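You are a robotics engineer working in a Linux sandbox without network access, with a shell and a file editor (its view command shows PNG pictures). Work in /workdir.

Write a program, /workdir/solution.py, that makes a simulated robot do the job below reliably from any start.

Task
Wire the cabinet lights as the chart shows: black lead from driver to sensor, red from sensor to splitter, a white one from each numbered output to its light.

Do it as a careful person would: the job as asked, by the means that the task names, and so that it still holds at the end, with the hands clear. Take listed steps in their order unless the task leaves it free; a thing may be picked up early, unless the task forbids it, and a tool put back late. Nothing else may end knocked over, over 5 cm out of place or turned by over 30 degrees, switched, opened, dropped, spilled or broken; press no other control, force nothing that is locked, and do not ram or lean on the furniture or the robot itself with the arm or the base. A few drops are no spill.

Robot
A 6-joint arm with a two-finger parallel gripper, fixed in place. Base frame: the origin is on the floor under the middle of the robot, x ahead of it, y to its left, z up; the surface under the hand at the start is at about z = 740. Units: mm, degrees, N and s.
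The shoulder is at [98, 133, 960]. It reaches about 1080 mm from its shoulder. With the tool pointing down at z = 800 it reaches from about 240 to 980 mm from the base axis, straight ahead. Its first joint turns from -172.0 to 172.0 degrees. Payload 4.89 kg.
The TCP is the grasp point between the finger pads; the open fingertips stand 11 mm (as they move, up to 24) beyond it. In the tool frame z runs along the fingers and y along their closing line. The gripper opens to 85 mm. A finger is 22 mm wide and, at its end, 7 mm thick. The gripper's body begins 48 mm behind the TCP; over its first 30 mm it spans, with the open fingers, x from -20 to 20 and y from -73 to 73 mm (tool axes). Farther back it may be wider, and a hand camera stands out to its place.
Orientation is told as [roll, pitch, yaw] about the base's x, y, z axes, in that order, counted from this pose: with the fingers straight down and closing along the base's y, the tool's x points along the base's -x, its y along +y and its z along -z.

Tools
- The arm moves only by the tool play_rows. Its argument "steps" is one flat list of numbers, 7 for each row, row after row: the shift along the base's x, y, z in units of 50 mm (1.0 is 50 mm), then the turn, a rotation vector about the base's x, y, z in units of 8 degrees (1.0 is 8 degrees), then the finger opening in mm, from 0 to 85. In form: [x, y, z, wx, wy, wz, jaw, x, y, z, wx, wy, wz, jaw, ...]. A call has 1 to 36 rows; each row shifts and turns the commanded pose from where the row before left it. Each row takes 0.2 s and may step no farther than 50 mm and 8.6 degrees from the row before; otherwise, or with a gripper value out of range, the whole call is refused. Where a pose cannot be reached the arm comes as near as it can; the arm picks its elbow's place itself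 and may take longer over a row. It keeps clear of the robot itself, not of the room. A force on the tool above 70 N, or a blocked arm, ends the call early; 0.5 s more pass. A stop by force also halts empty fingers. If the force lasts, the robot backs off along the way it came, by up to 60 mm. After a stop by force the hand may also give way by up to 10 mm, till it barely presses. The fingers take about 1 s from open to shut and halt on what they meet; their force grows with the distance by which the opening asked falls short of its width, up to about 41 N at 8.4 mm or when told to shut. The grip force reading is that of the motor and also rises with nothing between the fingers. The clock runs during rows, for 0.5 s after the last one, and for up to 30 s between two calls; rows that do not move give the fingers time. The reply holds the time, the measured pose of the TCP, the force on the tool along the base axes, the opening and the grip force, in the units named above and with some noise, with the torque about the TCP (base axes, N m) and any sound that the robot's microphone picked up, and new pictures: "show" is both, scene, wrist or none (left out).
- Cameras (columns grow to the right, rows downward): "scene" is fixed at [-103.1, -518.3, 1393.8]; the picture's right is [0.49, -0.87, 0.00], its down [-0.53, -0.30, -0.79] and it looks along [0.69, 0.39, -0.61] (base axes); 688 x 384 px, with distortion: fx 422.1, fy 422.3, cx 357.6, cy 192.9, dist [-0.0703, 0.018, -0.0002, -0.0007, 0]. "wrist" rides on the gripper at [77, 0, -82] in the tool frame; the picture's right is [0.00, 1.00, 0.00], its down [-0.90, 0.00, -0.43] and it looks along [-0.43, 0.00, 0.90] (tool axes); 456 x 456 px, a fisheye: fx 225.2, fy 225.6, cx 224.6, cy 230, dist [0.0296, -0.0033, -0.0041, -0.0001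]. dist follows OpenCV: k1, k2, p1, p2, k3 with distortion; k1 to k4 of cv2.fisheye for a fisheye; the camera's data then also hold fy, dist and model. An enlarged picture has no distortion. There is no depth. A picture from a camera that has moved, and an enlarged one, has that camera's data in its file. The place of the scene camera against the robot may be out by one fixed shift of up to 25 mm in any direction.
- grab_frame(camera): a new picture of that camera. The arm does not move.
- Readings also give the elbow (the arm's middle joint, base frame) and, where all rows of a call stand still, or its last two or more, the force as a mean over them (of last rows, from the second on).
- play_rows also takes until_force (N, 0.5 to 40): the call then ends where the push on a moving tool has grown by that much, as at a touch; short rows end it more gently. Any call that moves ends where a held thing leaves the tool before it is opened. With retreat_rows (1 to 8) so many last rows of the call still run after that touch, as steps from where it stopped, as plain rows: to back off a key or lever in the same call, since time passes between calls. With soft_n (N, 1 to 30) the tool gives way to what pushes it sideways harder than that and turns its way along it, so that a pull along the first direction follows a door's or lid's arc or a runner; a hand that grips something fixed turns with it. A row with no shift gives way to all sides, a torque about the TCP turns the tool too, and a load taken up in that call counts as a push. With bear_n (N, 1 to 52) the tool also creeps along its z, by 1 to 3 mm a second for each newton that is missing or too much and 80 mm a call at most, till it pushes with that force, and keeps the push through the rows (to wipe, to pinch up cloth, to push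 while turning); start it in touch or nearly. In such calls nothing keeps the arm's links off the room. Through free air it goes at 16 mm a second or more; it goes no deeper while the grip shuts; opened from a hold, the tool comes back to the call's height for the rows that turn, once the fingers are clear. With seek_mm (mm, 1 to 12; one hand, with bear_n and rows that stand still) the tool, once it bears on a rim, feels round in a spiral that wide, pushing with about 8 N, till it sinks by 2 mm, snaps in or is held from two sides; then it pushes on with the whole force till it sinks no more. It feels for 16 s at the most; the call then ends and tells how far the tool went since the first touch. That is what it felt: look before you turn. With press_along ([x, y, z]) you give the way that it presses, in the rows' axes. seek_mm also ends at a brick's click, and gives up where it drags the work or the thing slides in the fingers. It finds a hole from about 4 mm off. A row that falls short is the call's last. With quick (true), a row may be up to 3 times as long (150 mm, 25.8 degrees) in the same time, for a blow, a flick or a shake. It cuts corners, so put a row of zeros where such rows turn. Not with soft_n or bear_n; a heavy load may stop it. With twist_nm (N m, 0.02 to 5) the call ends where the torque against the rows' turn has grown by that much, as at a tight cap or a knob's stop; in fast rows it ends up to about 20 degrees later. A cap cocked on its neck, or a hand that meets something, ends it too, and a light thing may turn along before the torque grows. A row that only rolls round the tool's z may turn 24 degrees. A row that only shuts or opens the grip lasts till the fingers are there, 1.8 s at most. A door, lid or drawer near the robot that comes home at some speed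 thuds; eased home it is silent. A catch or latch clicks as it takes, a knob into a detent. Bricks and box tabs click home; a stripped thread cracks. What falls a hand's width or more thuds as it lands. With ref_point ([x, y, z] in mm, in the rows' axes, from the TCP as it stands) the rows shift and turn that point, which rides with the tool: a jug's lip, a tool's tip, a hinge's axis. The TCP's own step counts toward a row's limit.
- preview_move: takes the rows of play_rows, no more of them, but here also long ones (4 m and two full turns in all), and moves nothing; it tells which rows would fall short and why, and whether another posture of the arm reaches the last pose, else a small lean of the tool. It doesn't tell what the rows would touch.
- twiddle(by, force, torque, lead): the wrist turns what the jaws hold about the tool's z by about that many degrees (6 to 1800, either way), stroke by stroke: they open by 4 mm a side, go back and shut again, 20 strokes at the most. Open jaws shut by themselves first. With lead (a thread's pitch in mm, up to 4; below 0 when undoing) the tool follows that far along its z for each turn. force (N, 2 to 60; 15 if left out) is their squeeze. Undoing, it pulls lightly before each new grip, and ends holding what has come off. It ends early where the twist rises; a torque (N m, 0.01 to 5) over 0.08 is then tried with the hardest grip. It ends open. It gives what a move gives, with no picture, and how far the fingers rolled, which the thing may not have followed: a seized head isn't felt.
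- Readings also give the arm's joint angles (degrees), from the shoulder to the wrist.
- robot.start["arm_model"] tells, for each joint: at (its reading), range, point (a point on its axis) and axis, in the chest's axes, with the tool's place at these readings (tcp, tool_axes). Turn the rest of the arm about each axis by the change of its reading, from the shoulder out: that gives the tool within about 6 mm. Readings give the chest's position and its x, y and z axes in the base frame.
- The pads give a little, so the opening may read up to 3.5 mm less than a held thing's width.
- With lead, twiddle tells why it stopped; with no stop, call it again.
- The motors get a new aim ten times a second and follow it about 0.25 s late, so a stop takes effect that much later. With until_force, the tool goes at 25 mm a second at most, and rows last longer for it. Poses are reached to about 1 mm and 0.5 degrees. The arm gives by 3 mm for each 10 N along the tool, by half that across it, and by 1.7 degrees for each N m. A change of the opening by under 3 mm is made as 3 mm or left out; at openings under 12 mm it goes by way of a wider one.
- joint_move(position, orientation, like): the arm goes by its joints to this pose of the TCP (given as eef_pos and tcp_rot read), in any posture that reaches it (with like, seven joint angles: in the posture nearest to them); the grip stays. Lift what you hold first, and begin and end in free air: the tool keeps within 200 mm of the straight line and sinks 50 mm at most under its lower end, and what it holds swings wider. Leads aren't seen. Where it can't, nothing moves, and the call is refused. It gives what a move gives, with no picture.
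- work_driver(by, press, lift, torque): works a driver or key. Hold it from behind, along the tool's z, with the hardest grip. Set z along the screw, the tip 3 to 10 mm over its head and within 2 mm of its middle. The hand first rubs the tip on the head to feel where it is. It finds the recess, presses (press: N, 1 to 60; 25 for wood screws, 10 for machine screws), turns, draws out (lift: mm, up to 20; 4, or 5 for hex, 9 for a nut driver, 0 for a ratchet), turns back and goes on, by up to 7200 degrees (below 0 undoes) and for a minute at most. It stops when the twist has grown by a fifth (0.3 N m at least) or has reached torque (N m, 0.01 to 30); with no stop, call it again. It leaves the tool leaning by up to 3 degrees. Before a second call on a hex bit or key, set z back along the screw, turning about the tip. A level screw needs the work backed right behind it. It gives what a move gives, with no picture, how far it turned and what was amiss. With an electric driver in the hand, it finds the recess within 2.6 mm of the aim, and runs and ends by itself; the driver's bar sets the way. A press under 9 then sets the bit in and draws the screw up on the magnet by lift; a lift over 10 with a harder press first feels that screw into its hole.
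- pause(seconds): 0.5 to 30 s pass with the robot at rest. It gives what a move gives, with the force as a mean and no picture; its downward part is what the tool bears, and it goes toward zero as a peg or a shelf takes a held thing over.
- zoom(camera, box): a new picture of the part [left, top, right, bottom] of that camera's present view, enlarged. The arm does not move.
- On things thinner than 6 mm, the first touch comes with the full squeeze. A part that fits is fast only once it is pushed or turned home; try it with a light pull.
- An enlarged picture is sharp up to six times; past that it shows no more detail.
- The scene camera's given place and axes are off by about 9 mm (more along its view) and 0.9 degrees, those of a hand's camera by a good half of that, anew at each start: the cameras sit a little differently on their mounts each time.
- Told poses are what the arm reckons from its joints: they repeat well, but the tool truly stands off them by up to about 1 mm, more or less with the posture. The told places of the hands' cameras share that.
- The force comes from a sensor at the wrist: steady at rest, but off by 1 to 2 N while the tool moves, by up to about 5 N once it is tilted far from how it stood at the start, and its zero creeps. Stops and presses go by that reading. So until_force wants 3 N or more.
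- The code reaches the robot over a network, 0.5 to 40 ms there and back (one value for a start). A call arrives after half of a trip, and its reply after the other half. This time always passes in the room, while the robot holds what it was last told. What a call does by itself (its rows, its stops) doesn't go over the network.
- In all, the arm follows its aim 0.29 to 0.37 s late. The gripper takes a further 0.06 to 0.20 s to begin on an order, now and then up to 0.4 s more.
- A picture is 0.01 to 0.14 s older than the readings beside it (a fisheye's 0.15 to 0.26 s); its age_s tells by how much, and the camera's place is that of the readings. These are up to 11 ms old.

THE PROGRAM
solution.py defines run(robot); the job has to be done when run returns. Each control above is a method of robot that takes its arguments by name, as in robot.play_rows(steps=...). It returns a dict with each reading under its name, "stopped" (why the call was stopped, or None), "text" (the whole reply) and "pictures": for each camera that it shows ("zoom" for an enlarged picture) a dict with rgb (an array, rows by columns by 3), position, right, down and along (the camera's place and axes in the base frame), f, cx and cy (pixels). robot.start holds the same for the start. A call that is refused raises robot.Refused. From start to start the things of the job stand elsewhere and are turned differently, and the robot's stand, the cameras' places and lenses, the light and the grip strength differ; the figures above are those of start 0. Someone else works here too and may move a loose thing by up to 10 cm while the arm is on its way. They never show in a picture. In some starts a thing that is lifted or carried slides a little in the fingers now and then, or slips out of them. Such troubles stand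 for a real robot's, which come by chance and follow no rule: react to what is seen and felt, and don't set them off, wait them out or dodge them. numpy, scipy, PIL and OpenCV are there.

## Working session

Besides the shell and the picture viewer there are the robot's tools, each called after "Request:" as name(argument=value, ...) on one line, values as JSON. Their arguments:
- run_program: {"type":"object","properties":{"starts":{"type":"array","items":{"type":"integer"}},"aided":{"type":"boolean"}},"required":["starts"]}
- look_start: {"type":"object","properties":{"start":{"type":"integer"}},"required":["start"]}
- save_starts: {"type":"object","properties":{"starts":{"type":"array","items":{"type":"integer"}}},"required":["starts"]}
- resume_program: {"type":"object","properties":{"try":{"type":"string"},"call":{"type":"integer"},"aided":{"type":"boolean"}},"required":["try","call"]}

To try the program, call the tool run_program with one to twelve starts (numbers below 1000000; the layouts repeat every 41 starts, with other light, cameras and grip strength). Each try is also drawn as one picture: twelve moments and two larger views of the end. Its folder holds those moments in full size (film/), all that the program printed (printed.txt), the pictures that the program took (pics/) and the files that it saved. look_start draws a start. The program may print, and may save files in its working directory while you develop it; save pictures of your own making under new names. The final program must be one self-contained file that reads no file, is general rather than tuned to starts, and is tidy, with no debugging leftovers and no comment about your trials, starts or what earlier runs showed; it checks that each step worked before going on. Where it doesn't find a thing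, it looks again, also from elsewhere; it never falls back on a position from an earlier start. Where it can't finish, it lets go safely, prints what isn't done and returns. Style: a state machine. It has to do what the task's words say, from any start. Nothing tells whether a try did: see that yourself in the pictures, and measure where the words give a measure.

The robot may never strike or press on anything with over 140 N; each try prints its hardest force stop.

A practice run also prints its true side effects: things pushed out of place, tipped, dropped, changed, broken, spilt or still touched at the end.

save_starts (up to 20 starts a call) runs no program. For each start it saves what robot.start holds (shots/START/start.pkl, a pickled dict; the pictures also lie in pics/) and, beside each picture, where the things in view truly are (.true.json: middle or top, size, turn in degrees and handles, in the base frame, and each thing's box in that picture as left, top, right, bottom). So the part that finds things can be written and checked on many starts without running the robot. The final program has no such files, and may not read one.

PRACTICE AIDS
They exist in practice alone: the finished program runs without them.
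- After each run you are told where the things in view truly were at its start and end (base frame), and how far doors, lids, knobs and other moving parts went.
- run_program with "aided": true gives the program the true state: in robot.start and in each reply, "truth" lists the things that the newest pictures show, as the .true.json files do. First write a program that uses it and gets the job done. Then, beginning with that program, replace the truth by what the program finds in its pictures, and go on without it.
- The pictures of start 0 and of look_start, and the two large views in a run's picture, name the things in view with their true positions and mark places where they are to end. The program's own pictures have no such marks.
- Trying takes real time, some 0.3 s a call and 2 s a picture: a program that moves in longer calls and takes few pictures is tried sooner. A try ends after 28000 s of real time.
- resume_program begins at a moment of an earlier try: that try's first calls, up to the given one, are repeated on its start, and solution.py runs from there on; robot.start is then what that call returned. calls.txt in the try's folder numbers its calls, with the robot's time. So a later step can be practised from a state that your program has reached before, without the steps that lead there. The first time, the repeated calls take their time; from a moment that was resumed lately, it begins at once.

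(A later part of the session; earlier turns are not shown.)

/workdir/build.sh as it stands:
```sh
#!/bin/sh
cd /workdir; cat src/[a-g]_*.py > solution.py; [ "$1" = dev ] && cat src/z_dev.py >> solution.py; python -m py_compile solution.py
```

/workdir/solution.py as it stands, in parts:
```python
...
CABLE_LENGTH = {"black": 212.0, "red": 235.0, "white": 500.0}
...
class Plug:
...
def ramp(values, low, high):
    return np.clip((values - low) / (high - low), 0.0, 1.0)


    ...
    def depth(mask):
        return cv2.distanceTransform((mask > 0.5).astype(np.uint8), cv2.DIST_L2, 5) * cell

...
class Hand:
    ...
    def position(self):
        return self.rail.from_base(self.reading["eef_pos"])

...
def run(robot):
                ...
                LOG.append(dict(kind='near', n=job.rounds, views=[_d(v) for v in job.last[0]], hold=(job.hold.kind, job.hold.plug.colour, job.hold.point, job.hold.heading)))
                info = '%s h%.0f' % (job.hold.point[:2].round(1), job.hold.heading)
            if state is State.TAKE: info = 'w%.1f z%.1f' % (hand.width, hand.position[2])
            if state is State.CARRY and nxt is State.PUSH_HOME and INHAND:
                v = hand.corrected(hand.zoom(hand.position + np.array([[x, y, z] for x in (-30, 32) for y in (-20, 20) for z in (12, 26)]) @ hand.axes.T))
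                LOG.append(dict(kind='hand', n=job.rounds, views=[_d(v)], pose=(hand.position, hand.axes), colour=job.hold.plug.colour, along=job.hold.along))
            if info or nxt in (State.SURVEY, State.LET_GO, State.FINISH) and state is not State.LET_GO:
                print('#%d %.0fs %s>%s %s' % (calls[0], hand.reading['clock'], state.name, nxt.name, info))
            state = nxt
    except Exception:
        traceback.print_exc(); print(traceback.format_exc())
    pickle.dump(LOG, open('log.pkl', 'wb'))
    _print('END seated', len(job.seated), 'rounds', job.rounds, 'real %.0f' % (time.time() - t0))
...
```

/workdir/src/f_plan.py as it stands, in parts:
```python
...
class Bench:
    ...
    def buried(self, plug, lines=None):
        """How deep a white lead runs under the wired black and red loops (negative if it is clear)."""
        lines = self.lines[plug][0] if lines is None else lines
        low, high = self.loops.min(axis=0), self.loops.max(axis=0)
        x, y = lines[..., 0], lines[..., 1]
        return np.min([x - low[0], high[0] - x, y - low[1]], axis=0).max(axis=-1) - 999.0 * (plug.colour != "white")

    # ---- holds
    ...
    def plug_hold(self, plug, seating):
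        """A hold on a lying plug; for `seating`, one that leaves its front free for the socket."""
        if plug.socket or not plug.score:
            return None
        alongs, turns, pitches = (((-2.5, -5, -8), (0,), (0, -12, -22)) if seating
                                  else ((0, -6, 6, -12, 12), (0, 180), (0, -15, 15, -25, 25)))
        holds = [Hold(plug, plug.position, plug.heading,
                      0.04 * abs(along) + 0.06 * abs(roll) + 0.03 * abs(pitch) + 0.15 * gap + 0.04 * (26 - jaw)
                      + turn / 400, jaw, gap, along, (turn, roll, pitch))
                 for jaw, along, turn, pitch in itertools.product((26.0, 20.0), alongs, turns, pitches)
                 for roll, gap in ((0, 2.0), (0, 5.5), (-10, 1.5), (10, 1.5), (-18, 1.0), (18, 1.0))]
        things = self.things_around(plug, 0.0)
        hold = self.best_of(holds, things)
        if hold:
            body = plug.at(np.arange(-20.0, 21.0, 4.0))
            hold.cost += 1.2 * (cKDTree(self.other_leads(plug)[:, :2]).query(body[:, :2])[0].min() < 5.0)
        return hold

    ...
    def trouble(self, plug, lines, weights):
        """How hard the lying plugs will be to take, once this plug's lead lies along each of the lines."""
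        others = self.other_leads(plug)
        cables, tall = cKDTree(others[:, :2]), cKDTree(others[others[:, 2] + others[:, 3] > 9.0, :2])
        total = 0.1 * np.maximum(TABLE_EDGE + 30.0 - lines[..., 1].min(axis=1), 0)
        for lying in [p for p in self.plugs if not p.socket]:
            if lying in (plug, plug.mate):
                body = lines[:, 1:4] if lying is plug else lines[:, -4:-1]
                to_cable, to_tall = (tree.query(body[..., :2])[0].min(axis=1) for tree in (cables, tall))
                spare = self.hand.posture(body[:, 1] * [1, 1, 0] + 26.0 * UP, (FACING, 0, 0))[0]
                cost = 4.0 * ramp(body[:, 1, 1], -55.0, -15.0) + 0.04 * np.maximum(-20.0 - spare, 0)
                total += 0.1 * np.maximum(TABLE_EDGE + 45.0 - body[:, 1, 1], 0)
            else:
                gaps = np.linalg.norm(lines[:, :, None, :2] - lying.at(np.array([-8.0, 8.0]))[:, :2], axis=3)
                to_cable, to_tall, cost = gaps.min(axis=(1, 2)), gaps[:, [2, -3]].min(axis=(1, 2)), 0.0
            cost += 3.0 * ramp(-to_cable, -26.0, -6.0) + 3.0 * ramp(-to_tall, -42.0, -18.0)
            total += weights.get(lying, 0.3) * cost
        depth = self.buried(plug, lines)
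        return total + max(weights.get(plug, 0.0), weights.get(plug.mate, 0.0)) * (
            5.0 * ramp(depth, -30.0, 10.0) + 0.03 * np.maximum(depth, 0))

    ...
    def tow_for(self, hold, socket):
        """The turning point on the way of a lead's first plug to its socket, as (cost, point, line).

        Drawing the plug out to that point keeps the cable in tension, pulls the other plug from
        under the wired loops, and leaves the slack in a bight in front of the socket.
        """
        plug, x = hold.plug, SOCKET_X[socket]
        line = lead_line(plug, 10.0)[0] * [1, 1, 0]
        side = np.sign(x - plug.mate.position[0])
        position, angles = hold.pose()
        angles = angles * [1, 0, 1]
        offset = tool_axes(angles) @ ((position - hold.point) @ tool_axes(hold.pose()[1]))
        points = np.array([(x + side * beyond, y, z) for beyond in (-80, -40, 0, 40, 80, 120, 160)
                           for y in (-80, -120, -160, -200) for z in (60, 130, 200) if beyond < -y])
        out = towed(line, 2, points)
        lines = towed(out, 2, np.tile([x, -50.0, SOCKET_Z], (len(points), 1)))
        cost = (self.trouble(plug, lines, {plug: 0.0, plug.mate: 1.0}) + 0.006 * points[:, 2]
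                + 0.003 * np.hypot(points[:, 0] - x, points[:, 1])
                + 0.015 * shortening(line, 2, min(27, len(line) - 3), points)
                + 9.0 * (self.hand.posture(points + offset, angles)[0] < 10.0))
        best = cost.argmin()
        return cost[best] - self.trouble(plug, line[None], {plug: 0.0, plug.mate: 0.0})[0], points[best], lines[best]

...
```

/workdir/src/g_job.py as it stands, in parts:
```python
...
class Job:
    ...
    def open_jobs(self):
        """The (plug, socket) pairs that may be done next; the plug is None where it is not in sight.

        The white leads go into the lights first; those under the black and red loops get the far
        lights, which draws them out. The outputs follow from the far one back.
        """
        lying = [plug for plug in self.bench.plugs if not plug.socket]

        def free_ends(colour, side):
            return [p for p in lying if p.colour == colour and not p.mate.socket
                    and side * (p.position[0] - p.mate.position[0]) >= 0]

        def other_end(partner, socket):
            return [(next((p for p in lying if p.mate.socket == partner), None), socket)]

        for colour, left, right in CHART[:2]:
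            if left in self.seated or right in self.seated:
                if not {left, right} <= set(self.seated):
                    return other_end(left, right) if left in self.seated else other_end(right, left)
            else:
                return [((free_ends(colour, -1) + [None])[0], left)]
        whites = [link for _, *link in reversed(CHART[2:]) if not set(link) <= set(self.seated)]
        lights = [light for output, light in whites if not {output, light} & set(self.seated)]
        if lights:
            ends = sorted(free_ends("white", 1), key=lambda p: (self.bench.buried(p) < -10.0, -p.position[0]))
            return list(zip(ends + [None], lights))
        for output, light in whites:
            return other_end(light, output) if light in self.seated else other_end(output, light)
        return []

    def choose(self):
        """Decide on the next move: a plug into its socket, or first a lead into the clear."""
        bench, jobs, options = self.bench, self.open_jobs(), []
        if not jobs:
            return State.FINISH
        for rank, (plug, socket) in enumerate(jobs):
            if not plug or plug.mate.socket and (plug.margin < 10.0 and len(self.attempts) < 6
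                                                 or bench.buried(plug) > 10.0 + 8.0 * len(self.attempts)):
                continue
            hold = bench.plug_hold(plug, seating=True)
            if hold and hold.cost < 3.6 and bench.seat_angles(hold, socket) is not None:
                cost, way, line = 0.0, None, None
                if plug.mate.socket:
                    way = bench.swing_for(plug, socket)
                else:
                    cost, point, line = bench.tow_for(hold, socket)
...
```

View /workdir/dev/v.png

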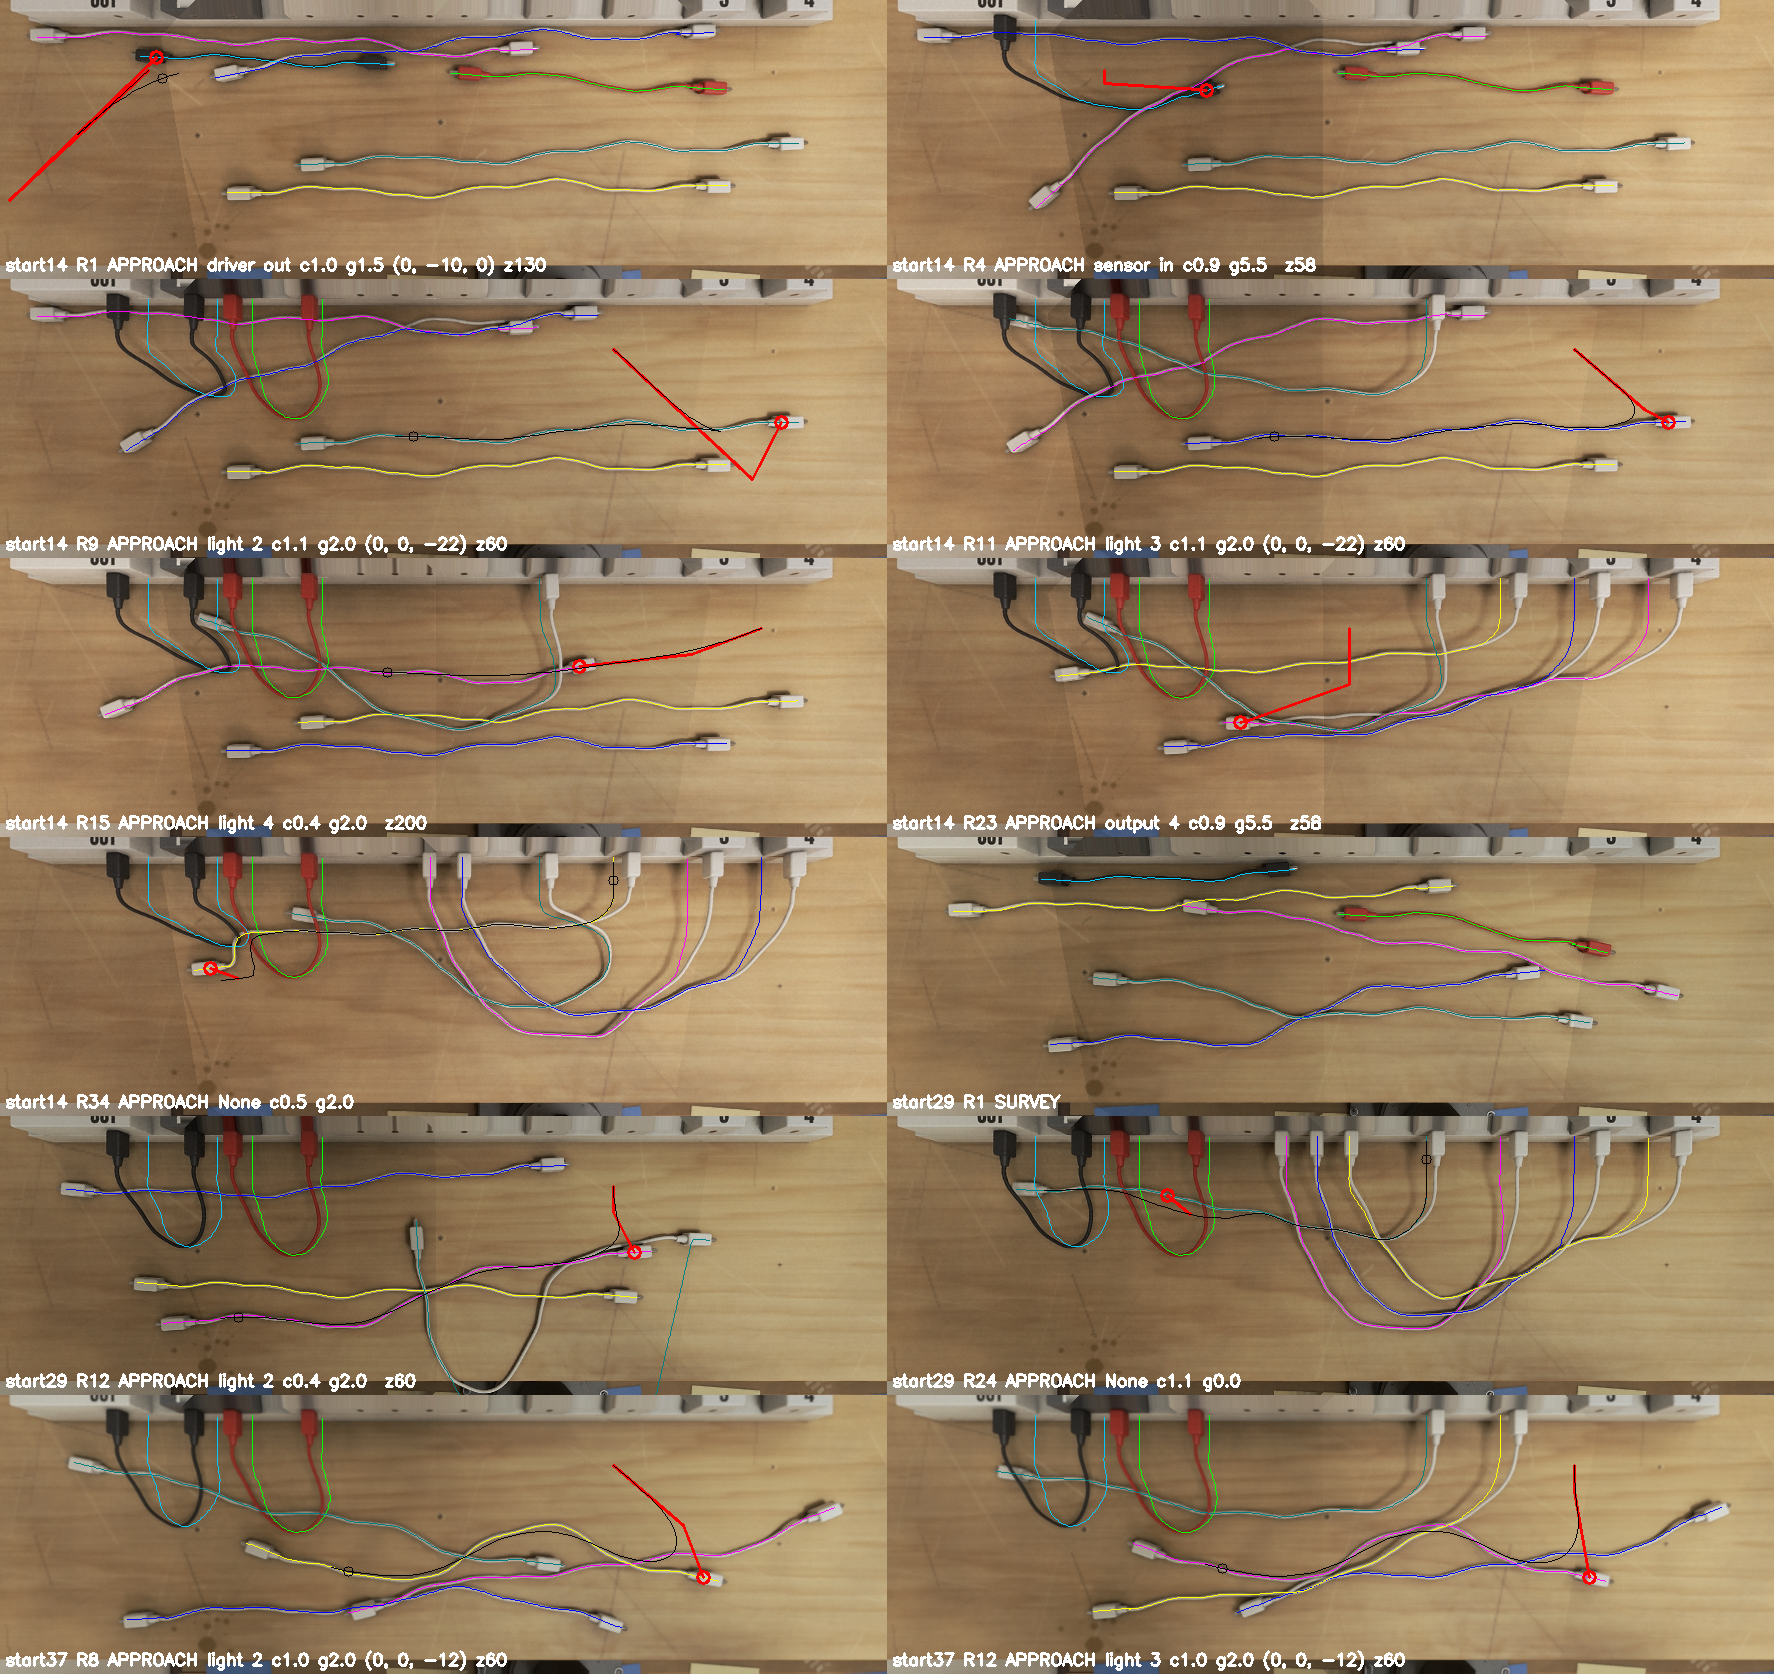

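```bash
cd /workdir; python - <<'E'
p='/workdir/src/f_plan.py'; s=open(p).read()
s=s.replace('''        """How deep a white lead runs under the wired black and red loops (negative if it is clear)."""
        lines = self.lines[plug][0] if lines is None else lines
        low, high = self.loops.min(axis=0), self.loops.max(axis=0)
        x, y = lines[..., 0], lines[..., 1]
        return np.min([x - low[0], high[0] - x, y - low[1]], axis=0).max(axis=-1) - 999.0 * (plug.colour != "white")
''','''        """How deep each point of a white lead lies under the black and red loops (negative if clear)."""
        lines = self.lines[plug][0] if lines is None else lines
        low, high = self.loops.min(axis=0), self.loops.max(axis=0)
        x, y = lines[..., 0], lines[..., 1]
        return np.min([x - low[0], high[0] - x, y - low[1]], axis=0) - 999.0 * (plug.colour != "white")
''')
s=s.replace("5.0 * ramp(depth, -30.0, 10.0) + 0.03 * np.maximum(depth, 0))","4.0 * ramp(depth.max(axis=1), -35.0, 10.0) + 0.35 * ramp(depth, 0.0, 15.0).sum(axis=1))")
s=s.replace("+ 0.003 * np.hypot(points[:, 0] - x, points[:, 1])\n","+ 12.0 * (np.hypot(points[:, 0] - x, points[:, 1] + 50.0) / CABLE_LENGTH[plug.colour]) ** 2\n")
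s=s.replace("+ 0.006 * points[:, 2]","+ 3.0 * points[:, 2] / CABLE_LENGTH[plug.colour]")
s=s.replace("(-18, 1.0), (18, 1.0))]","(-18, 1.0), (18, 1.0), (-25, 0.5), (25, 0.5))]")
open(p,'w').write(s)
p='/workdir/src/g_job.py'; s=open(p).read()
s=s.replace('''            ends = sorted(free_ends("white", 1), key=lambda p: (self.bench.buried(p) < -10.0, -p.position[0]))
            return list(zip(ends + [None], lights))
''','''            ends = sorted(free_ends("white", 1), key=lambda plug: -plug.position[0])
            under = [plug for plug in ends if self.bench.buried(plug).max() > 0.0]
            ends = under + [plug for plug in ends if plug not in under and (not under or len(self.attempts) > 3)]
            return list(zip(ends or [None], lights))
''')
s=s.replace("bench.buried(plug) > 10.0","bench.buried(plug).max() > 10.0")
open(p,'w').write(s)
E
./build.sh dev; sed -i 's/^            state = nxt$/            state = nxt if state is not State.CHOOSE else State.DONE/' solution.py; tail -8 solution.py
```

```text
                print('#%d %.0fs %s>%s %s' % (calls[0], hand.reading['clock'], state.name, nxt.name, info))
            state = nxt if state is not State.CHOOSE else State.DONE
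    except Exception:
        traceback.print_exc(); print(traceback.format_exc())
    pickle.dump(LOG, open('log.pkl', 'wb'))
    print('END seated', len(job.seated), 'rounds', job.rounds)
    _print('END seated', len(job.seated), 'rounds', job.rounds, 'real %.0f' % (time.time() - t0))
INHAND = False
```

Request:
run_program(starts=[1,2,3,4,5,8,9,11,13,15,16,17])

```text
start 1: the program ran to its end; ended at 25 s after 22 calls; force stops 0; side effects: none; picture: runs/017_start1/film.png
truly, at the start (base frame, mm): black lead middle [493.0, 631.0, 743.0]; black plug middle [506.0, 757.0, 747.0], turned -99.0 degrees; black plug middle [493.0, 505.0, 747.0], turned -77.0 degrees; red lead middle [477.0, 265.0, 743.0]; red plug middle [493.0, 401.0, 747.0], turned -83.0 degrees; red plug middle [462.0, 129.0, 747.0], turned -75.0 degrees; white lead middle [454.0, 566.0, 742.0]; white plug middle [491.0, 830.0, 747.0], turned -73.0 degrees; white plug middle [421.0, 301.0, 747.0], turned -85.0 degrees; white lead middle [363.0, 402.0, 742.0]; white plug middle [372.0, 668.0, 747.0], turned -58.0 degrees; white plug middle [353.0, 135.0, 747.0], turned -35.0 degrees; white lead middle [405.0, 585.0, 743.0]; white plug middle [447.0, 847.0, 747.0], turned -86.0 degrees; white plug middle [353.0, 325.0, 747.0], turned -105.0 degrees; white lead middle [323.0, 477.0, 742.0]
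truly, at the end (base frame, mm): black lead middle [493.0, 631.0, 743.0]; black plug middle [506.0, 757.0, 747.0], turned -99.0 degrees; black plug middle [493.0, 505.0, 747.0], turned -77.0 degrees; red lead middle [477.0, 265.0, 743.0]; red plug middle [493.0, 401.0, 747.0], turned -83.0 degrees; red plug middle [462.0, 129.0, 747.0], turned -75.0 degrees; white lead middle [454.0, 566.0, 742.0]; white plug middle [491.0, 830.0, 747.0], turned -73.0 degrees; white plug middle [421.0, 301.0, 747.0], turned -85.0 degrees; white lead middle [363.0, 402.0, 742.0]; white plug middle [372.0, 668.0, 747.0], turned -58.0 degrees; white plug middle [353.0, 135.0, 747.0], turned -35.0 degrees; white lead middle [405.0, 585.0, 743.0]; white plug middle [447.0, 847.0, 747.0], turned -86.0 degrees; white plug middle [353.0, 325.0, 747.0], turned -105.0 degrees; white lead middle [323.0, 477.0, 742.0]
END seated 0 rounds 1 real 55

start 2: the program ran to its end; ended at 26 s after 22 calls; force stops 0; side effects: none; picture: runs/017_start2/film.png
truly, at the start (base frame, mm): black lead middle [631.0, -638.0, 743.0]; black plug middle [758.0, -641.0, 747.0], turned -167.0 degrees; black plug middle [504.0, -634.0, 747.0], turned -169.0 degrees; red lead middle [161.0, -607.0, 743.0]; red plug middle [294.0, -641.0, 747.0], turned 179.0 degrees; red plug middle [29.0, -573.0, 747.0], turned -173.0 degrees; white lead middle [375.0, -568.0, 742.0]; white plug middle [637.0, -613.0, 747.0], turned -171.0 degrees; white plug middle [110.0, -546.0, 747.0], turned -168.0 degrees; white lead middle [231.0, -534.0, 742.0]; white plug middle [496.0, -562.0, 747.0], turned -155.0 degrees; white plug middle [-35.0, -522.0, 747.0], turned -156.0 degrees; white lead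 middle [448.0, -538.0, 742.0]; white plug middle [710.0, -586.0, 747.0], turned -177.0 degrees; white plug middle [186.0, -490.0, 747.0], turned -178.0 degrees; white lead middle [231.0, -453.0, 742.0]
truly, at the end (base frame, mm): black lead middle [631.0, -638.0, 743.0]; black plug middle [758.0, -641.0, 747.0], turned -167.0 degrees; black plug middle [504.0, -634.0, 747.0], turned -169.0 degrees; red lead middle [161.0, -607.0, 743.0]; red plug middle [294.0, -641.0, 747.0], turned 179.0 degrees; red plug middle [29.0, -573.0, 747.0], turned -173.0 degrees; white lead middle [375.0, -568.0, 742.0]; white plug middle [637.0, -613.0, 747.0], turned -171.0 degrees; white plug middle [110.0, -546.0, 747.0], turned -168.0 degrees; white lead middle [231.0, -534.0, 742.0]; white plug middle [496.0, -562.0, 747.0], turned -155.0 degrees; white plug middle [-35.0, -522.0, 747.0], turned -156.0 degrees; white lead middle [448.0, -538.0, 742.0]; white plug middle [710.0, -586.0, 747.0], turned -177.0 degrees; white plug middle [186.0, -490.0, 747.0], turned -178.0 degrees; white lead middle [231.0, -453.0, 742.0]
END seated 0 rounds 1 real 49

start 3: the program ran to its end; ended at 25 s after 22 calls; force stops 0; side effects: none; picture: runs/017_start3/film.png
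truly, at the start (base frame, mm): black lead middle [795.0, -130.0, 743.0]; black plug middle [894.0, -51.0, 747.0], turned -127.0 degrees; black plug middle [696.0, -209.0, 747.0], turned -128.0 degrees; red lead middle [510.0, -389.0, 744.0]; red plug middle [613.0, -302.0, 747.0], turned 174.0 degrees; red plug middle [406.0, -475.0, 747.0], turned -117.0 degrees; white lead middle [688.0, -310.0, 742.0]; white plug middle [868.0, -113.0, 747.0], turned -113.0 degrees; white plug middle [508.0, -507.0, 747.0], turned -119.0 degrees; white lead middle [488.0, -391.0, 742.0]; white plug middle [640.0, -175.0, 747.0], turned -115.0 degrees; white plug middle [336.0, -606.0, 747.0], turned -116.0 degrees; white lead middle [618.0, -176.0, 742.0]; white plug middle [814.0, 6.0, 747.0], turned -118.0 degrees; white plug middle [422.0, -357.0, 747.0], turned -125.0 degrees; white lead middle [483.0, -247.0, 742.0]
truly, at the end (base frame, mm): black lead middle [795.0, -130.0, 743.0]; black plug middle [894.0, -51.0, 747.0], turned -127.0 degrees; black plug middle [696.0, -209.0, 747.0], turned -128.0 degrees; red lead middle [510.0, -389.0, 744.0]; red plug middle [613.0, -302.0, 747.0], turned 174.0 degrees; red plug middle [406.0, -475.0, 747.0], turned -117.0 degrees; white lead middle [688.0, -310.0, 742.0]; white plug middle [868.0, -113.0, 747.0], turned -113.0 degrees; white plug middle [508.0, -507.0, 747.0], turned -119.0 degrees; white lead middle [488.0, -391.0, 742.0]; white plug middle [640.0, -175.0, 747.0], turned -115.0 degrees; white plug middle [336.0, -606.0, 747.0], turned -116.0 degrees; white lead middle [618.0, -176.0, 742.0]; white plug middle [814.0, 6.0, 747.0], turned -118.0 degrees; white plug middle [422.0, -357.0, 747.0], turned -125.0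 degrees; white lead middle [483.0, -247.0, 742.0]
END seated 0 rounds 1 real 56

start 4: the program ran to its end; ended at 26 s after 22 calls; force stops 0; side effects: none; picture: runs/017_start4/film.png
truly, at the start (base frame, mm): black lead middle [565.0, -690.0, 743.0]; black plug middle [692.0, -692.0, 747.0], turned -166.0 degrees; black plug middle [438.0, -687.0, 747.0], turned -168.0 degrees; red lead middle [195.0, -625.0, 745.0]; red plug middle [329.0, -653.0, 747.0], turned 154.0 degrees; red plug middle [61.0, -621.0, 747.0], turned 180.0 degrees; white lead middle [415.0, -675.0, 742.0]; white plug middle [680.0, -648.0, 747.0], turned -155.0 degrees; white plug middle [149.0, -701.0, 747.0], turned -162.0 degrees; white lead middle [158.0, -634.0, 742.0]; white plug middle [421.0, -588.0, 747.0], turned -157.0 degrees; white plug middle [-104.0, -680.0, 747.0], turned -163.0 degrees; white lead middle [359.0, -540.0, 743.0]; white plug middle [625.0, -529.0, 747.0], turned -149.0 degrees; white plug middle [92.0, -552.0, 747.0], turned -178.0 degrees; white lead middle [284.0, -557.0, 742.0]
truly, at the end (base frame, mm): black lead middle [565.0, -690.0, 743.0]; black plug middle [692.0, -692.0, 747.0], turned -166.0 degrees; black plug middle [438.0, -687.0, 747.0], turned -168.0 degrees; red lead middle [195.0, -625.0, 745.0]; red plug middle [329.0, -653.0, 747.0], turned 154.0 degrees; red plug middle [61.0, -621.0, 747.0], turned 180.0 degrees; white lead middle [415.0, -675.0, 742.0]; white plug middle [680.0, -648.0, 747.0], turned -155.0 degrees; white plug middle [149.0, -701.0, 747.0], turned -162.0 degrees; white lead middle [158.0, -634.0, 742.0]; white plug middle [421.0, -588.0, 747.0], turned -157.0 degrees; white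 plug middle [-104.0, -680.0, 747.0], turned -163.0 degrees; white lead middle [359.0, -540.0, 743.0]; white plug middle [625.0, -529.0, 747.0], turned -149.0 degrees; white plug middle [92.0, -552.0, 747.0], turned -178.0 degrees; white lead middle [284.0, -557.0, 742.0]
END seated 0 rounds 1 real 50

start 5: the program ran to its end; ended at 36 s after 23 calls; force stops 0; side effects: none; picture: runs/017_start5/film.png
truly, at the start (base frame, mm): black lead middle [544.0, -626.0, 743.0]; black plug middle [668.0, -600.0, 747.0], turned -153.0 degrees; black plug middle [420.0, -652.0, 747.0], turned -155.0 degrees; red lead middle [172.0, -597.0, 743.0]; red plug middle [309.0, -589.0, 747.0], turned -162.0 degrees; red plug middle [36.0, -606.0, 747.0], turned -154.0 degrees; white lead middle [432.0, -556.0, 743.0]; white plug middle [696.0, -539.0, 747.0], turned -162.0 degrees; white plug middle [169.0, -577.0, 747.0], turned -168.0 degrees; white lead middle [352.0, -549.0, 744.0]; white plug middle [613.0, -565.0, 747.0], turned 167.0 degrees; white plug middle [89.0, -572.0, 747.0], turned 174.0 degrees; white lead middle [550.0, -482.0, 742.0]; white plug middle [816.0, -459.0, 747.0], turned -156.0 degrees; white plug middle [285.0, -506.0, 747.0], turned -162.0 degrees; white lead middle [247.0, -468.0, 742.0]
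truly, at the end (base frame, mm): black lead middle [544.0, -626.0, 743.0]; black plug middle [668.0, -600.0, 747.0], turned -153.0 degrees; black plug middle [420.0, -652.0, 747.0], turned -155.0 degrees; red lead middle [172.0, -597.0, 743.0]; red plug middle [309.0, -589.0, 747.0], turned -162.0 degrees; red plug middle [36.0, -606.0, 747.0], turned -154.0 degrees; white lead middle [432.0, -556.0, 743.0]; white plug middle [696.0, -539.0, 747.0], turned -162.0 degrees; white plug middle [169.0, -577.0, 747.0], turned -168.0 degrees; white lead middle [352.0, -549.0, 744.0]; white plug middle [613.0, -565.0, 747.0], turned 167.0 degrees; white plug middle [89.0, -572.0, 747.0], turned 174.0 degrees; white lead middle [550.0, -482.0, 742.0]; white plug middle [816.0, -459.0, 747.0], turned -156.0 degrees; white plug middle [285.0, -506.0, 747.0], turned -162.0 degrees; white lead middle [247.0, -468.0, 742.0]
END seated 0 rounds 0 real 56

start 8: the program ran to its end; ended at 27 s after 22 calls; force stops 0; side effects: none; picture: runs/017_start8/film.png
truly, at the start (base frame, mm): black lead middle [518.0, -493.0, 743.0]; black plug middle [635.0, -443.0, 747.0], turned -158.0 degrees; black plug middle [401.0, -542.0, 747.0], turned -165.0 degrees; red lead middle [191.0, -506.0, 743.0]; red plug middle [328.0, -509.0, 747.0], turned -168.0 degrees; red plug middle [55.0, -503.0, 747.0], turned -160.0 degrees; white lead middle [453.0, -526.0, 742.0]; white plug middle [719.0, -514.0, 747.0], turned -159.0 degrees; white plug middle [186.0, -538.0, 747.0], turned -165.0 degrees; white lead middle [239.0, -451.0, 742.0]; white plug middle [505.0, -431.0, 747.0], turned -157.0 degrees; white plug middle [-27.0, -470.0, 747.0], turned -163.0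 degrees; white lead middle [487.0, -409.0, 742.0]; white plug middle [752.0, -441.0, 747.0], turned -163.0 degrees; white plug middle [223.0, -377.0, 747.0], turned -174.0 degrees; white lead middle [233.0, -334.0, 742.0]
truly, at the end (base frame, mm): black lead middle [518.0, -493.0, 743.0]; black plug middle [635.0, -443.0, 747.0], turned -158.0 degrees; black plug middle [401.0, -542.0, 747.0], turned -165.0 degrees; red lead middle [191.0, -506.0, 743.0]; red plug middle [328.0, -509.0, 747.0], turned -168.0 degrees; red plug middle [55.0, -503.0, 747.0], turned -160.0 degrees; white lead middle [453.0, -526.0, 742.0]; white plug middle [719.0, -514.0, 747.0], turned -159.0 degrees; white plug middle [186.0, -538.0, 747.0], turned -165.0 degrees; white lead middle [239.0, -451.0, 742.0]; white plug middle [505.0, -431.0, 747.0], turned -157.0 degrees; white plug middle [-27.0, -470.0, 747.0], turned -163.0 degrees; white lead middle [487.0, -409.0, 742.0]; white plug middle [752.0, -441.0, 747.0], turned -163.0 degrees; white plug middle [223.0, -377.0, 747.0], turned -174.0 degrees; white lead middle [233.0, -334.0, 742.0]
END seated 0 rounds 1 real 51

start 9: the program ran to its end; ended at 26 s after 22 calls; force stops 0; side effects: none; picture: runs/017_start9/film.png
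truly, at the start (base frame, mm): black lead middle [707.0, -579.0, 743.0]; black plug middle [830.0, -607.0, 747.0], turned -178.0 degrees; black plug middle [583.0, -550.0, 747.0], turned -180.0 degrees; red lead middle [328.0, -572.0, 743.0]; red plug middle [463.0, -551.0, 747.0], turned -158.0 degrees; red plug middle [193.0, -593.0, 747.0], turned -150.0 degrees; white lead middle [435.0, -522.0, 742.0]; white plug middle [701.0, -524.0, 747.0], turned -161.0 degrees; white plug middle [168.0, -521.0, 747.0], turned -168.0 degrees; white lead middle [430.0, -477.0, 743.0]; white plug middle [696.0, -490.0, 747.0], turned -168.0 degrees; white plug middle [164.0, -463.0, 747.0], turned 170.0 degrees; white lead middle [605.0, -482.0, 743.0]; white plug middle [869.0, -501.0, 747.0], turned -178.0 degrees; white plug middle [341.0, -465.0, 747.0], turned -161.0 degrees; white lead middle [343.0, -423.0, 742.0]
truly, at the end (base frame, mm): black lead middle [707.0, -579.0, 743.0]; black plug middle [830.0, -607.0, 747.0], turned -178.0 degrees; black plug middle [583.0, -550.0, 747.0], turned -180.0 degrees; red lead middle [328.0, -572.0, 743.0]; red plug middle [463.0, -551.0, 747.0], turned -158.0 degrees; red plug middle [193.0, -593.0, 747.0], turned -150.0 degrees; white lead middle [435.0, -522.0, 742.0]; white plug middle [701.0, -524.0, 747.0], turned -161.0 degrees; white plug middle [168.0, -521.0, 747.0], turned -168.0 degrees; white lead middle [430.0, -477.0, 743.0]; white plug middle [696.0, -490.0, 747.0], turned -168.0 degrees; white plug middle [164.0, -463.0, 747.0], turned 170.0 degrees; white lead middle [605.0, -482.0, 743.0]; white plug middle [869.0, -501.0, 747.0], turned -178.0 degrees; white plug middle [341.0, -465.0, 747.0], turned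 -161.0 degrees; white lead middle [343.0, -423.0, 742.0]
END seated 0 rounds 1 real 49

start 11: the program ran to its end; ended at 26 s after 22 calls; force stops 0; side effects: none; picture: runs/017_start11/film.png
truly, at the start (base frame, mm): black lead middle [640.0, -629.0, 743.0]; black plug middle [767.0, -632.0, 747.0], turned -167.0 degrees; black plug middle [514.0, -625.0, 747.0], turned -168.0 degrees; red lead middle [265.0, -640.0, 743.0]; red plug middle [400.0, -660.0, 747.0], turned -122.0 degrees; red plug middle [129.0, -620.0, 747.0], turned -173.0 degrees; white lead middle [465.0, -610.0, 743.0]; white plug middle [730.0, -581.0, 747.0], turned -159.0 degrees; white plug middle [200.0, -640.0, 747.0], turned -173.0 degrees; white lead middle [528.0, -536.0, 742.0]; white plug middle [794.0, -525.0, 747.0], turned -159.0 degrees; white plug middle [261.0, -547.0, 747.0], turned -165.0 degrees; white lead middle [588.0, -495.0, 742.0]; white plug middle [855.0, -496.0, 747.0], turned -162.0 degrees; white plug middle [321.0, -504.0, 747.0], turned -163.0 degrees; white lead middle [354.0, -480.0, 742.0]
truly, at the end (base frame, mm): black lead middle [640.0, -629.0, 743.0]; black plug middle [767.0, -632.0, 747.0], turned -167.0 degrees; black plug middle [514.0, -625.0, 747.0], turned -168.0 degrees; red lead middle [265.0, -640.0, 743.0]; red plug middle [400.0, -660.0, 747.0], turned -122.0 degrees; red plug middle [129.0, -620.0, 747.0], turned -173.0 degrees; white lead middle [465.0, -610.0, 743.0]; white plug middle [730.0, -581.0, 747.0], turned -159.0 degrees; white plug middle [200.0, -640.0, 747.0], turned -173.0 degrees; white lead middle [528.0, -536.0, 742.0]; white plug middle [794.0, -525.0, 747.0], turned -159.0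 degrees; white plug middle [261.0, -547.0, 747.0], turned -165.0 degrees; white lead middle [588.0, -495.0, 742.0]; white plug middle [855.0, -496.0, 747.0], turned -162.0 degrees; white plug middle [321.0, -504.0, 747.0], turned -163.0 degrees; white lead middle [354.0, -480.0, 742.0]
END seated 0 rounds 1 real 44

start 13: the program ran to its end; ended at 25 s after 22 calls; force stops 0; side effects: none; picture: runs/017_start13/film.png
truly, at the start (base frame, mm): black lead middle [656.0, -524.0, 743.0]; black plug middle [783.0, -517.0, 747.0], turned -162.0 degrees; black plug middle [530.0, -530.0, 747.0], turned -164.0 degrees; red lead middle [297.0, -516.0, 743.0]; red plug middle [433.0, -531.0, 747.0], turned -173.0 degrees; red plug middle [161.0, -502.0, 747.0], turned -165.0 degrees; white lead middle [572.0, -486.0, 742.0]; white plug middle [839.0, -486.0, 747.0], turned -161.0 degrees; white plug middle [306.0, -485.0, 747.0], turned -167.0 degrees; white lead middle [505.0, -441.0, 742.0]; white plug middle [771.0, -453.0, 747.0], turned -164.0 degrees; white plug middle [239.0, -429.0, 747.0], turned -170.0 degrees; white lead middle [555.0, -377.0, 742.0]; white plug middle [819.0, -416.0, 747.0], turned -162.0 degrees; white plug middle [295.0, -337.0, 747.0], turned -176.0 degrees; white lead middle [261.0, -397.0, 743.0]
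truly, at the end (base frame, mm): black lead middle [656.0, -524.0, 743.0]; black plug middle [783.0, -517.0, 747.0], turned -162.0 degrees; black plug middle [530.0, -530.0, 747.0], turned -164.0 degrees; red lead middle [297.0, -516.0, 743.0]; red plug middle [433.0, -531.0, 747.0], turned -173.0 degrees; red plug middle [161.0, -502.0, 747.0], turned -165.0 degrees; white lead middle [572.0, -486.0, 742.0]; white plug middle [839.0, -486.0, 747.0], turned -161.0 degrees; white plug middle [306.0, -485.0, 747.0], turned -167.0 degrees; white lead middle [505.0, -441.0, 742.0]; white plug middle [771.0, -453.0, 747.0], turned -164.0 degrees; white plug middle [239.0, -429.0, 747.0], turned -170.0 degrees; white lead middle [555.0, -377.0, 742.0]; white plug middle [819.0, -416.0, 747.0], turned -162.0 degrees; white plug middle [295.0, -337.0, 747.0], turned -176.0 degrees; white lead middle [261.0, -397.0, 743.0]
END seated 0 rounds 1 real 52

start 15: the program ran to its end; ended at 27 s after 22 calls; force stops 0; side effects: none; picture: runs/017_start15/film.png
truly, at the start (base frame, mm): black lead middle [463.0, -573.0, 743.0]; black plug middle [589.0, -563.0, 747.0], turned -160.0 degrees; black plug middle [336.0, -584.0, 747.0], turned -162.0 degrees; red lead middle [77.0, -554.0, 743.0]; red plug middle [214.0, -552.0, 747.0], turned -166.0 degrees; red plug middle [-60.0, -557.0, 747.0], turned -158.0 degrees; white lead middle [431.0, -526.0, 742.0]; white plug middle [697.0, -536.0, 747.0], turned -163.0 degrees; white plug middle [164.0, -515.0, 747.0], turned -170.0 degrees; white lead middle [177.0, -591.0, 742.0]; white plug middle [444.0, -592.0, 747.0], turned -161.0 degrees; white plug middle [-90.0, -589.0, 747.0], turned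 -168.0 degrees; white lead middle [338.0, -461.0, 742.0]; white plug middle [602.0, -425.0, 747.0], turned -134.0 degrees; white plug middle [73.0, -496.0, 747.0], turned -168.0 degrees; white lead middle [136.0, -435.0, 743.0]
truly, at the end (base frame, mm): black lead middle [463.0, -573.0, 743.0]; black plug middle [589.0, -563.0, 747.0], turned -160.0 degrees; black plug middle [336.0, -584.0, 747.0], turned -162.0 degrees; red lead middle [77.0, -554.0, 743.0]; red plug middle [214.0, -552.0, 747.0], turned -166.0 degrees; red plug middle [-60.0, -557.0, 747.0], turned -158.0 degrees; white lead middle [431.0, -526.0, 742.0]; white plug middle [697.0, -536.0, 747.0], turned -163.0 degrees; white plug middle [164.0, -515.0, 747.0], turned -170.0 degrees; white lead middle [177.0, -591.0, 742.0]; white plug middle [444.0, -592.0, 747.0], turned -161.0 degrees; white plug middle [-90.0, -589.0, 747.0], turned -168.0 degrees; white lead middle [338.0, -461.0, 742.0]; white plug middle [602.0, -425.0, 747.0], turned -134.0 degrees; white plug middle [73.0, -496.0, 747.0], turned -168.0 degrees; white lead middle [136.0, -435.0, 743.0]
END seated 0 rounds 1 real 50

start 16: the program ran to its end; ended at 27 s after 22 calls; force stops 0; side effects: none; picture: runs/017_start16/film.png
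truly, at the start (base frame, mm): black lead middle [684.0, -514.0, 743.0]; black plug middle [811.0, -509.0, 747.0], turned -163.0 degrees; black plug middle [557.0, -518.0, 747.0], turned -165.0 degrees; red lead middle [239.0, -538.0, 743.0]; red plug middle [375.0, -534.0, 747.0], turned -167.0 degrees; red plug middle [103.0, -546.0, 747.0], turned -159.0 degrees; white lead middle [481.0, -487.0, 742.0]; white plug middle [744.0, -437.0, 747.0], turned -131.0 degrees; white plug middle [222.0, -551.0, 747.0], turned -149.0 degrees; white lead middle [384.0, -421.0, 742.0]; white plug middle [650.0, -447.0, 747.0], turned -145.0 degrees; white plug middle [119.0, -390.0, 747.0], turned -169.0 degrees; white lead middle [554.0, -393.0, 742.0]; white plug middle [820.0, -386.0, 747.0], turned -160.0 degrees; white plug middle [287.0, -400.0, 747.0], turned -166.0 degrees; white lead middle [334.0, -361.0, 742.0]
truly, at the end (base frame, mm): black lead middle [684.0, -514.0, 743.0]; black plug middle [811.0, -509.0, 747.0], turned -163.0 degrees; black plug middle [557.0, -518.0, 747.0], turned -165.0 degrees; red lead middle [239.0, -538.0, 743.0]; red plug middle [375.0, -534.0, 747.0], turned -167.0 degrees; red plug middle [103.0, -546.0, 747.0], turned -159.0 degrees; white lead middle [481.0, -487.0, 742.0]; white plug middle [744.0, -437.0, 747.0], turned -131.0 degrees; white plug middle [222.0, -551.0, 747.0], turned -149.0 degrees; white lead middle [384.0, -421.0, 742.0]; white plug middle [650.0, -447.0, 747.0], turned -145.0 degrees; white plug middle [119.0, -390.0, 747.0], turned -169.0 degrees; white lead middle [554.0, -393.0, 742.0]; white plug middle [820.0, -386.0, 747.0], turned -160.0 degrees; white plug middle [287.0, -400.0, 747.0], turned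 -166.0 degrees; white lead middle [334.0, -361.0, 742.0]
END seated 0 rounds 1 real 49

start 17: the program ran to its end; ended at 25 s after 22 calls; force stops 0; side effects: none; picture: runs/017_start17/film.png
truly, at the start (base frame, mm): black lead middle [890.0, -248.0, 743.0]; black plug middle [986.0, -166.0, 747.0], turned -125.0 degrees; black plug middle [793.0, -331.0, 747.0], turned -126.0 degrees; red lead middle [572.0, -547.0, 743.0]; red plug middle [676.0, -459.0, 747.0], turned -140.0 degrees; red plug middle [467.0, -635.0, 747.0], turned -140.0 degrees; white lead middle [732.0, -317.0, 742.0]; white plug middle [886.0, -100.0, 747.0], turned -103.0 degrees; white plug middle [558.0, -517.0, 747.0], turned -118.0 degrees; white lead middle [543.0, -483.0, 742.0]; white plug middle [709.0, -275.0, 747.0], turned -110.0 degrees; white plug middle [376.0, -691.0, 747.0], turned -116.0 degrees; white lead middle [666.0, -228.0, 742.0]; white plug middle [831.0, -18.0, 747.0], turned -109.0 degrees; white plug middle [501.0, -438.0, 747.0], turned -115.0 degrees; white lead middle [570.0, -252.0, 742.0]
truly, at the end (base frame, mm): black lead middle [890.0, -248.0, 743.0]; black plug middle [986.0, -166.0, 747.0], turned -125.0 degrees; black plug middle [793.0, -331.0, 747.0], turned -126.0 degrees; red lead middle [572.0, -547.0, 743.0]; red plug middle [676.0, -459.0, 747.0], turned -140.0 degrees; red plug middle [467.0, -635.0, 747.0], turned -140.0 degrees; white lead middle [732.0, -317.0, 742.0]; white plug middle [886.0, -100.0, 747.0], turned -103.0 degrees; white plug middle [558.0, -517.0, 747.0], turned -118.0 degrees; white lead middle [543.0, -483.0, 742.0]; white plug middle [709.0, -275.0, 747.0], turned -110.0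 degrees; white plug middle [376.0, -691.0, 747.0], turned -116.0 degrees; white lead middle [666.0, -228.0, 742.0]; white plug middle [831.0, -18.0, 747.0], turned -109.0 degrees; white plug middle [501.0, -438.0, 747.0], turned -115.0 degrees; white lead middle [570.0, -252.0, 742.0]
END seated 0 rounds 1 real 55
```

```bash
cd /workdir; ls; ls src dev; wc -l src/*; cat runs/017_start5/dev.txt; cat runs/017_start5/printed.txt
```

```text
__pycache__
build.sh
dev
pics
runs
shots
solution.py
src
start0
dev:
ba0.py
ba1.py
brief.sh
cal0.pkl
col.py
dr.py
geo.py
ih.py
lay.py
lib.py
m1.py
mast.py
mos.py
mot.py
near.py
obs.pkl
or0.png
or16.png
or24.png
or32.png
or40.png
or8.png
p1.py
p2.py
p3.py
p4.py
r1.py
rail0.py
rails.pkl
rails2.pkl
sc0.png
sc12.png
sc18.png
sc6.png
src_v1
t.png
t1.py
t2.png
t2.py
tile.py
v.png
v1.py
v2.py
v3.py
v_a.png
wr0.png
wr12.png
wr18.png
wr6.png

src:
a_head.py
b_rail.py
c_leads.py
e_hand.py
f_plan.py
g_job.py
z_collect.py
z_dev.py
  177 src/a_head.py
   90 src/b_rail.py
  267 src/c_leads.py
  142 src/e_hand.py
  253 src/f_plan.py
  339 src/g_job.py
   29 src/z_collect.py
   62 src/z_dev.py
 1359 total
#7 10s CALIBRATE>FIND_RAIL (Frame(x=np.float64(691.6954309061945), y=np.float64(-654.0417960430924), heading=np.float64(-177.5), z=740.0), array([0., 0., 0., 0., 0., 0.]))
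#14 22s CALIBRATE>FIND_RAIL (Frame(x=np.float64(692.0), y=np.float64(-636.0), heading=np.float64(-180.0), z=740.0), array([0., 0., 0., 0., 0., 0.]))
#21 32s CALIBRATE>FIND_RAIL (Frame(x=np.float64(732.0), y=np.float64(-628.0), heading=np.float64(-180.0), z=740.0), array([0., 0., 0., 0., 0., 0.]))
The rail was not found.
#22 35s FIND_RAIL>FINISH 
Not done: the black lead from driver out to sensor in.
Not done: the red lead from sensor out to splitter in.
Not done: the white lead from output 1 to light 1.
Not done: the white lead from output 2 to light 2.
Not done: the white lead from output 3 to light 3.
Not done: the white lead from output 4 to light 4.
END seated 0 rounds 0
END seated 0 rounds 0 real 56
```

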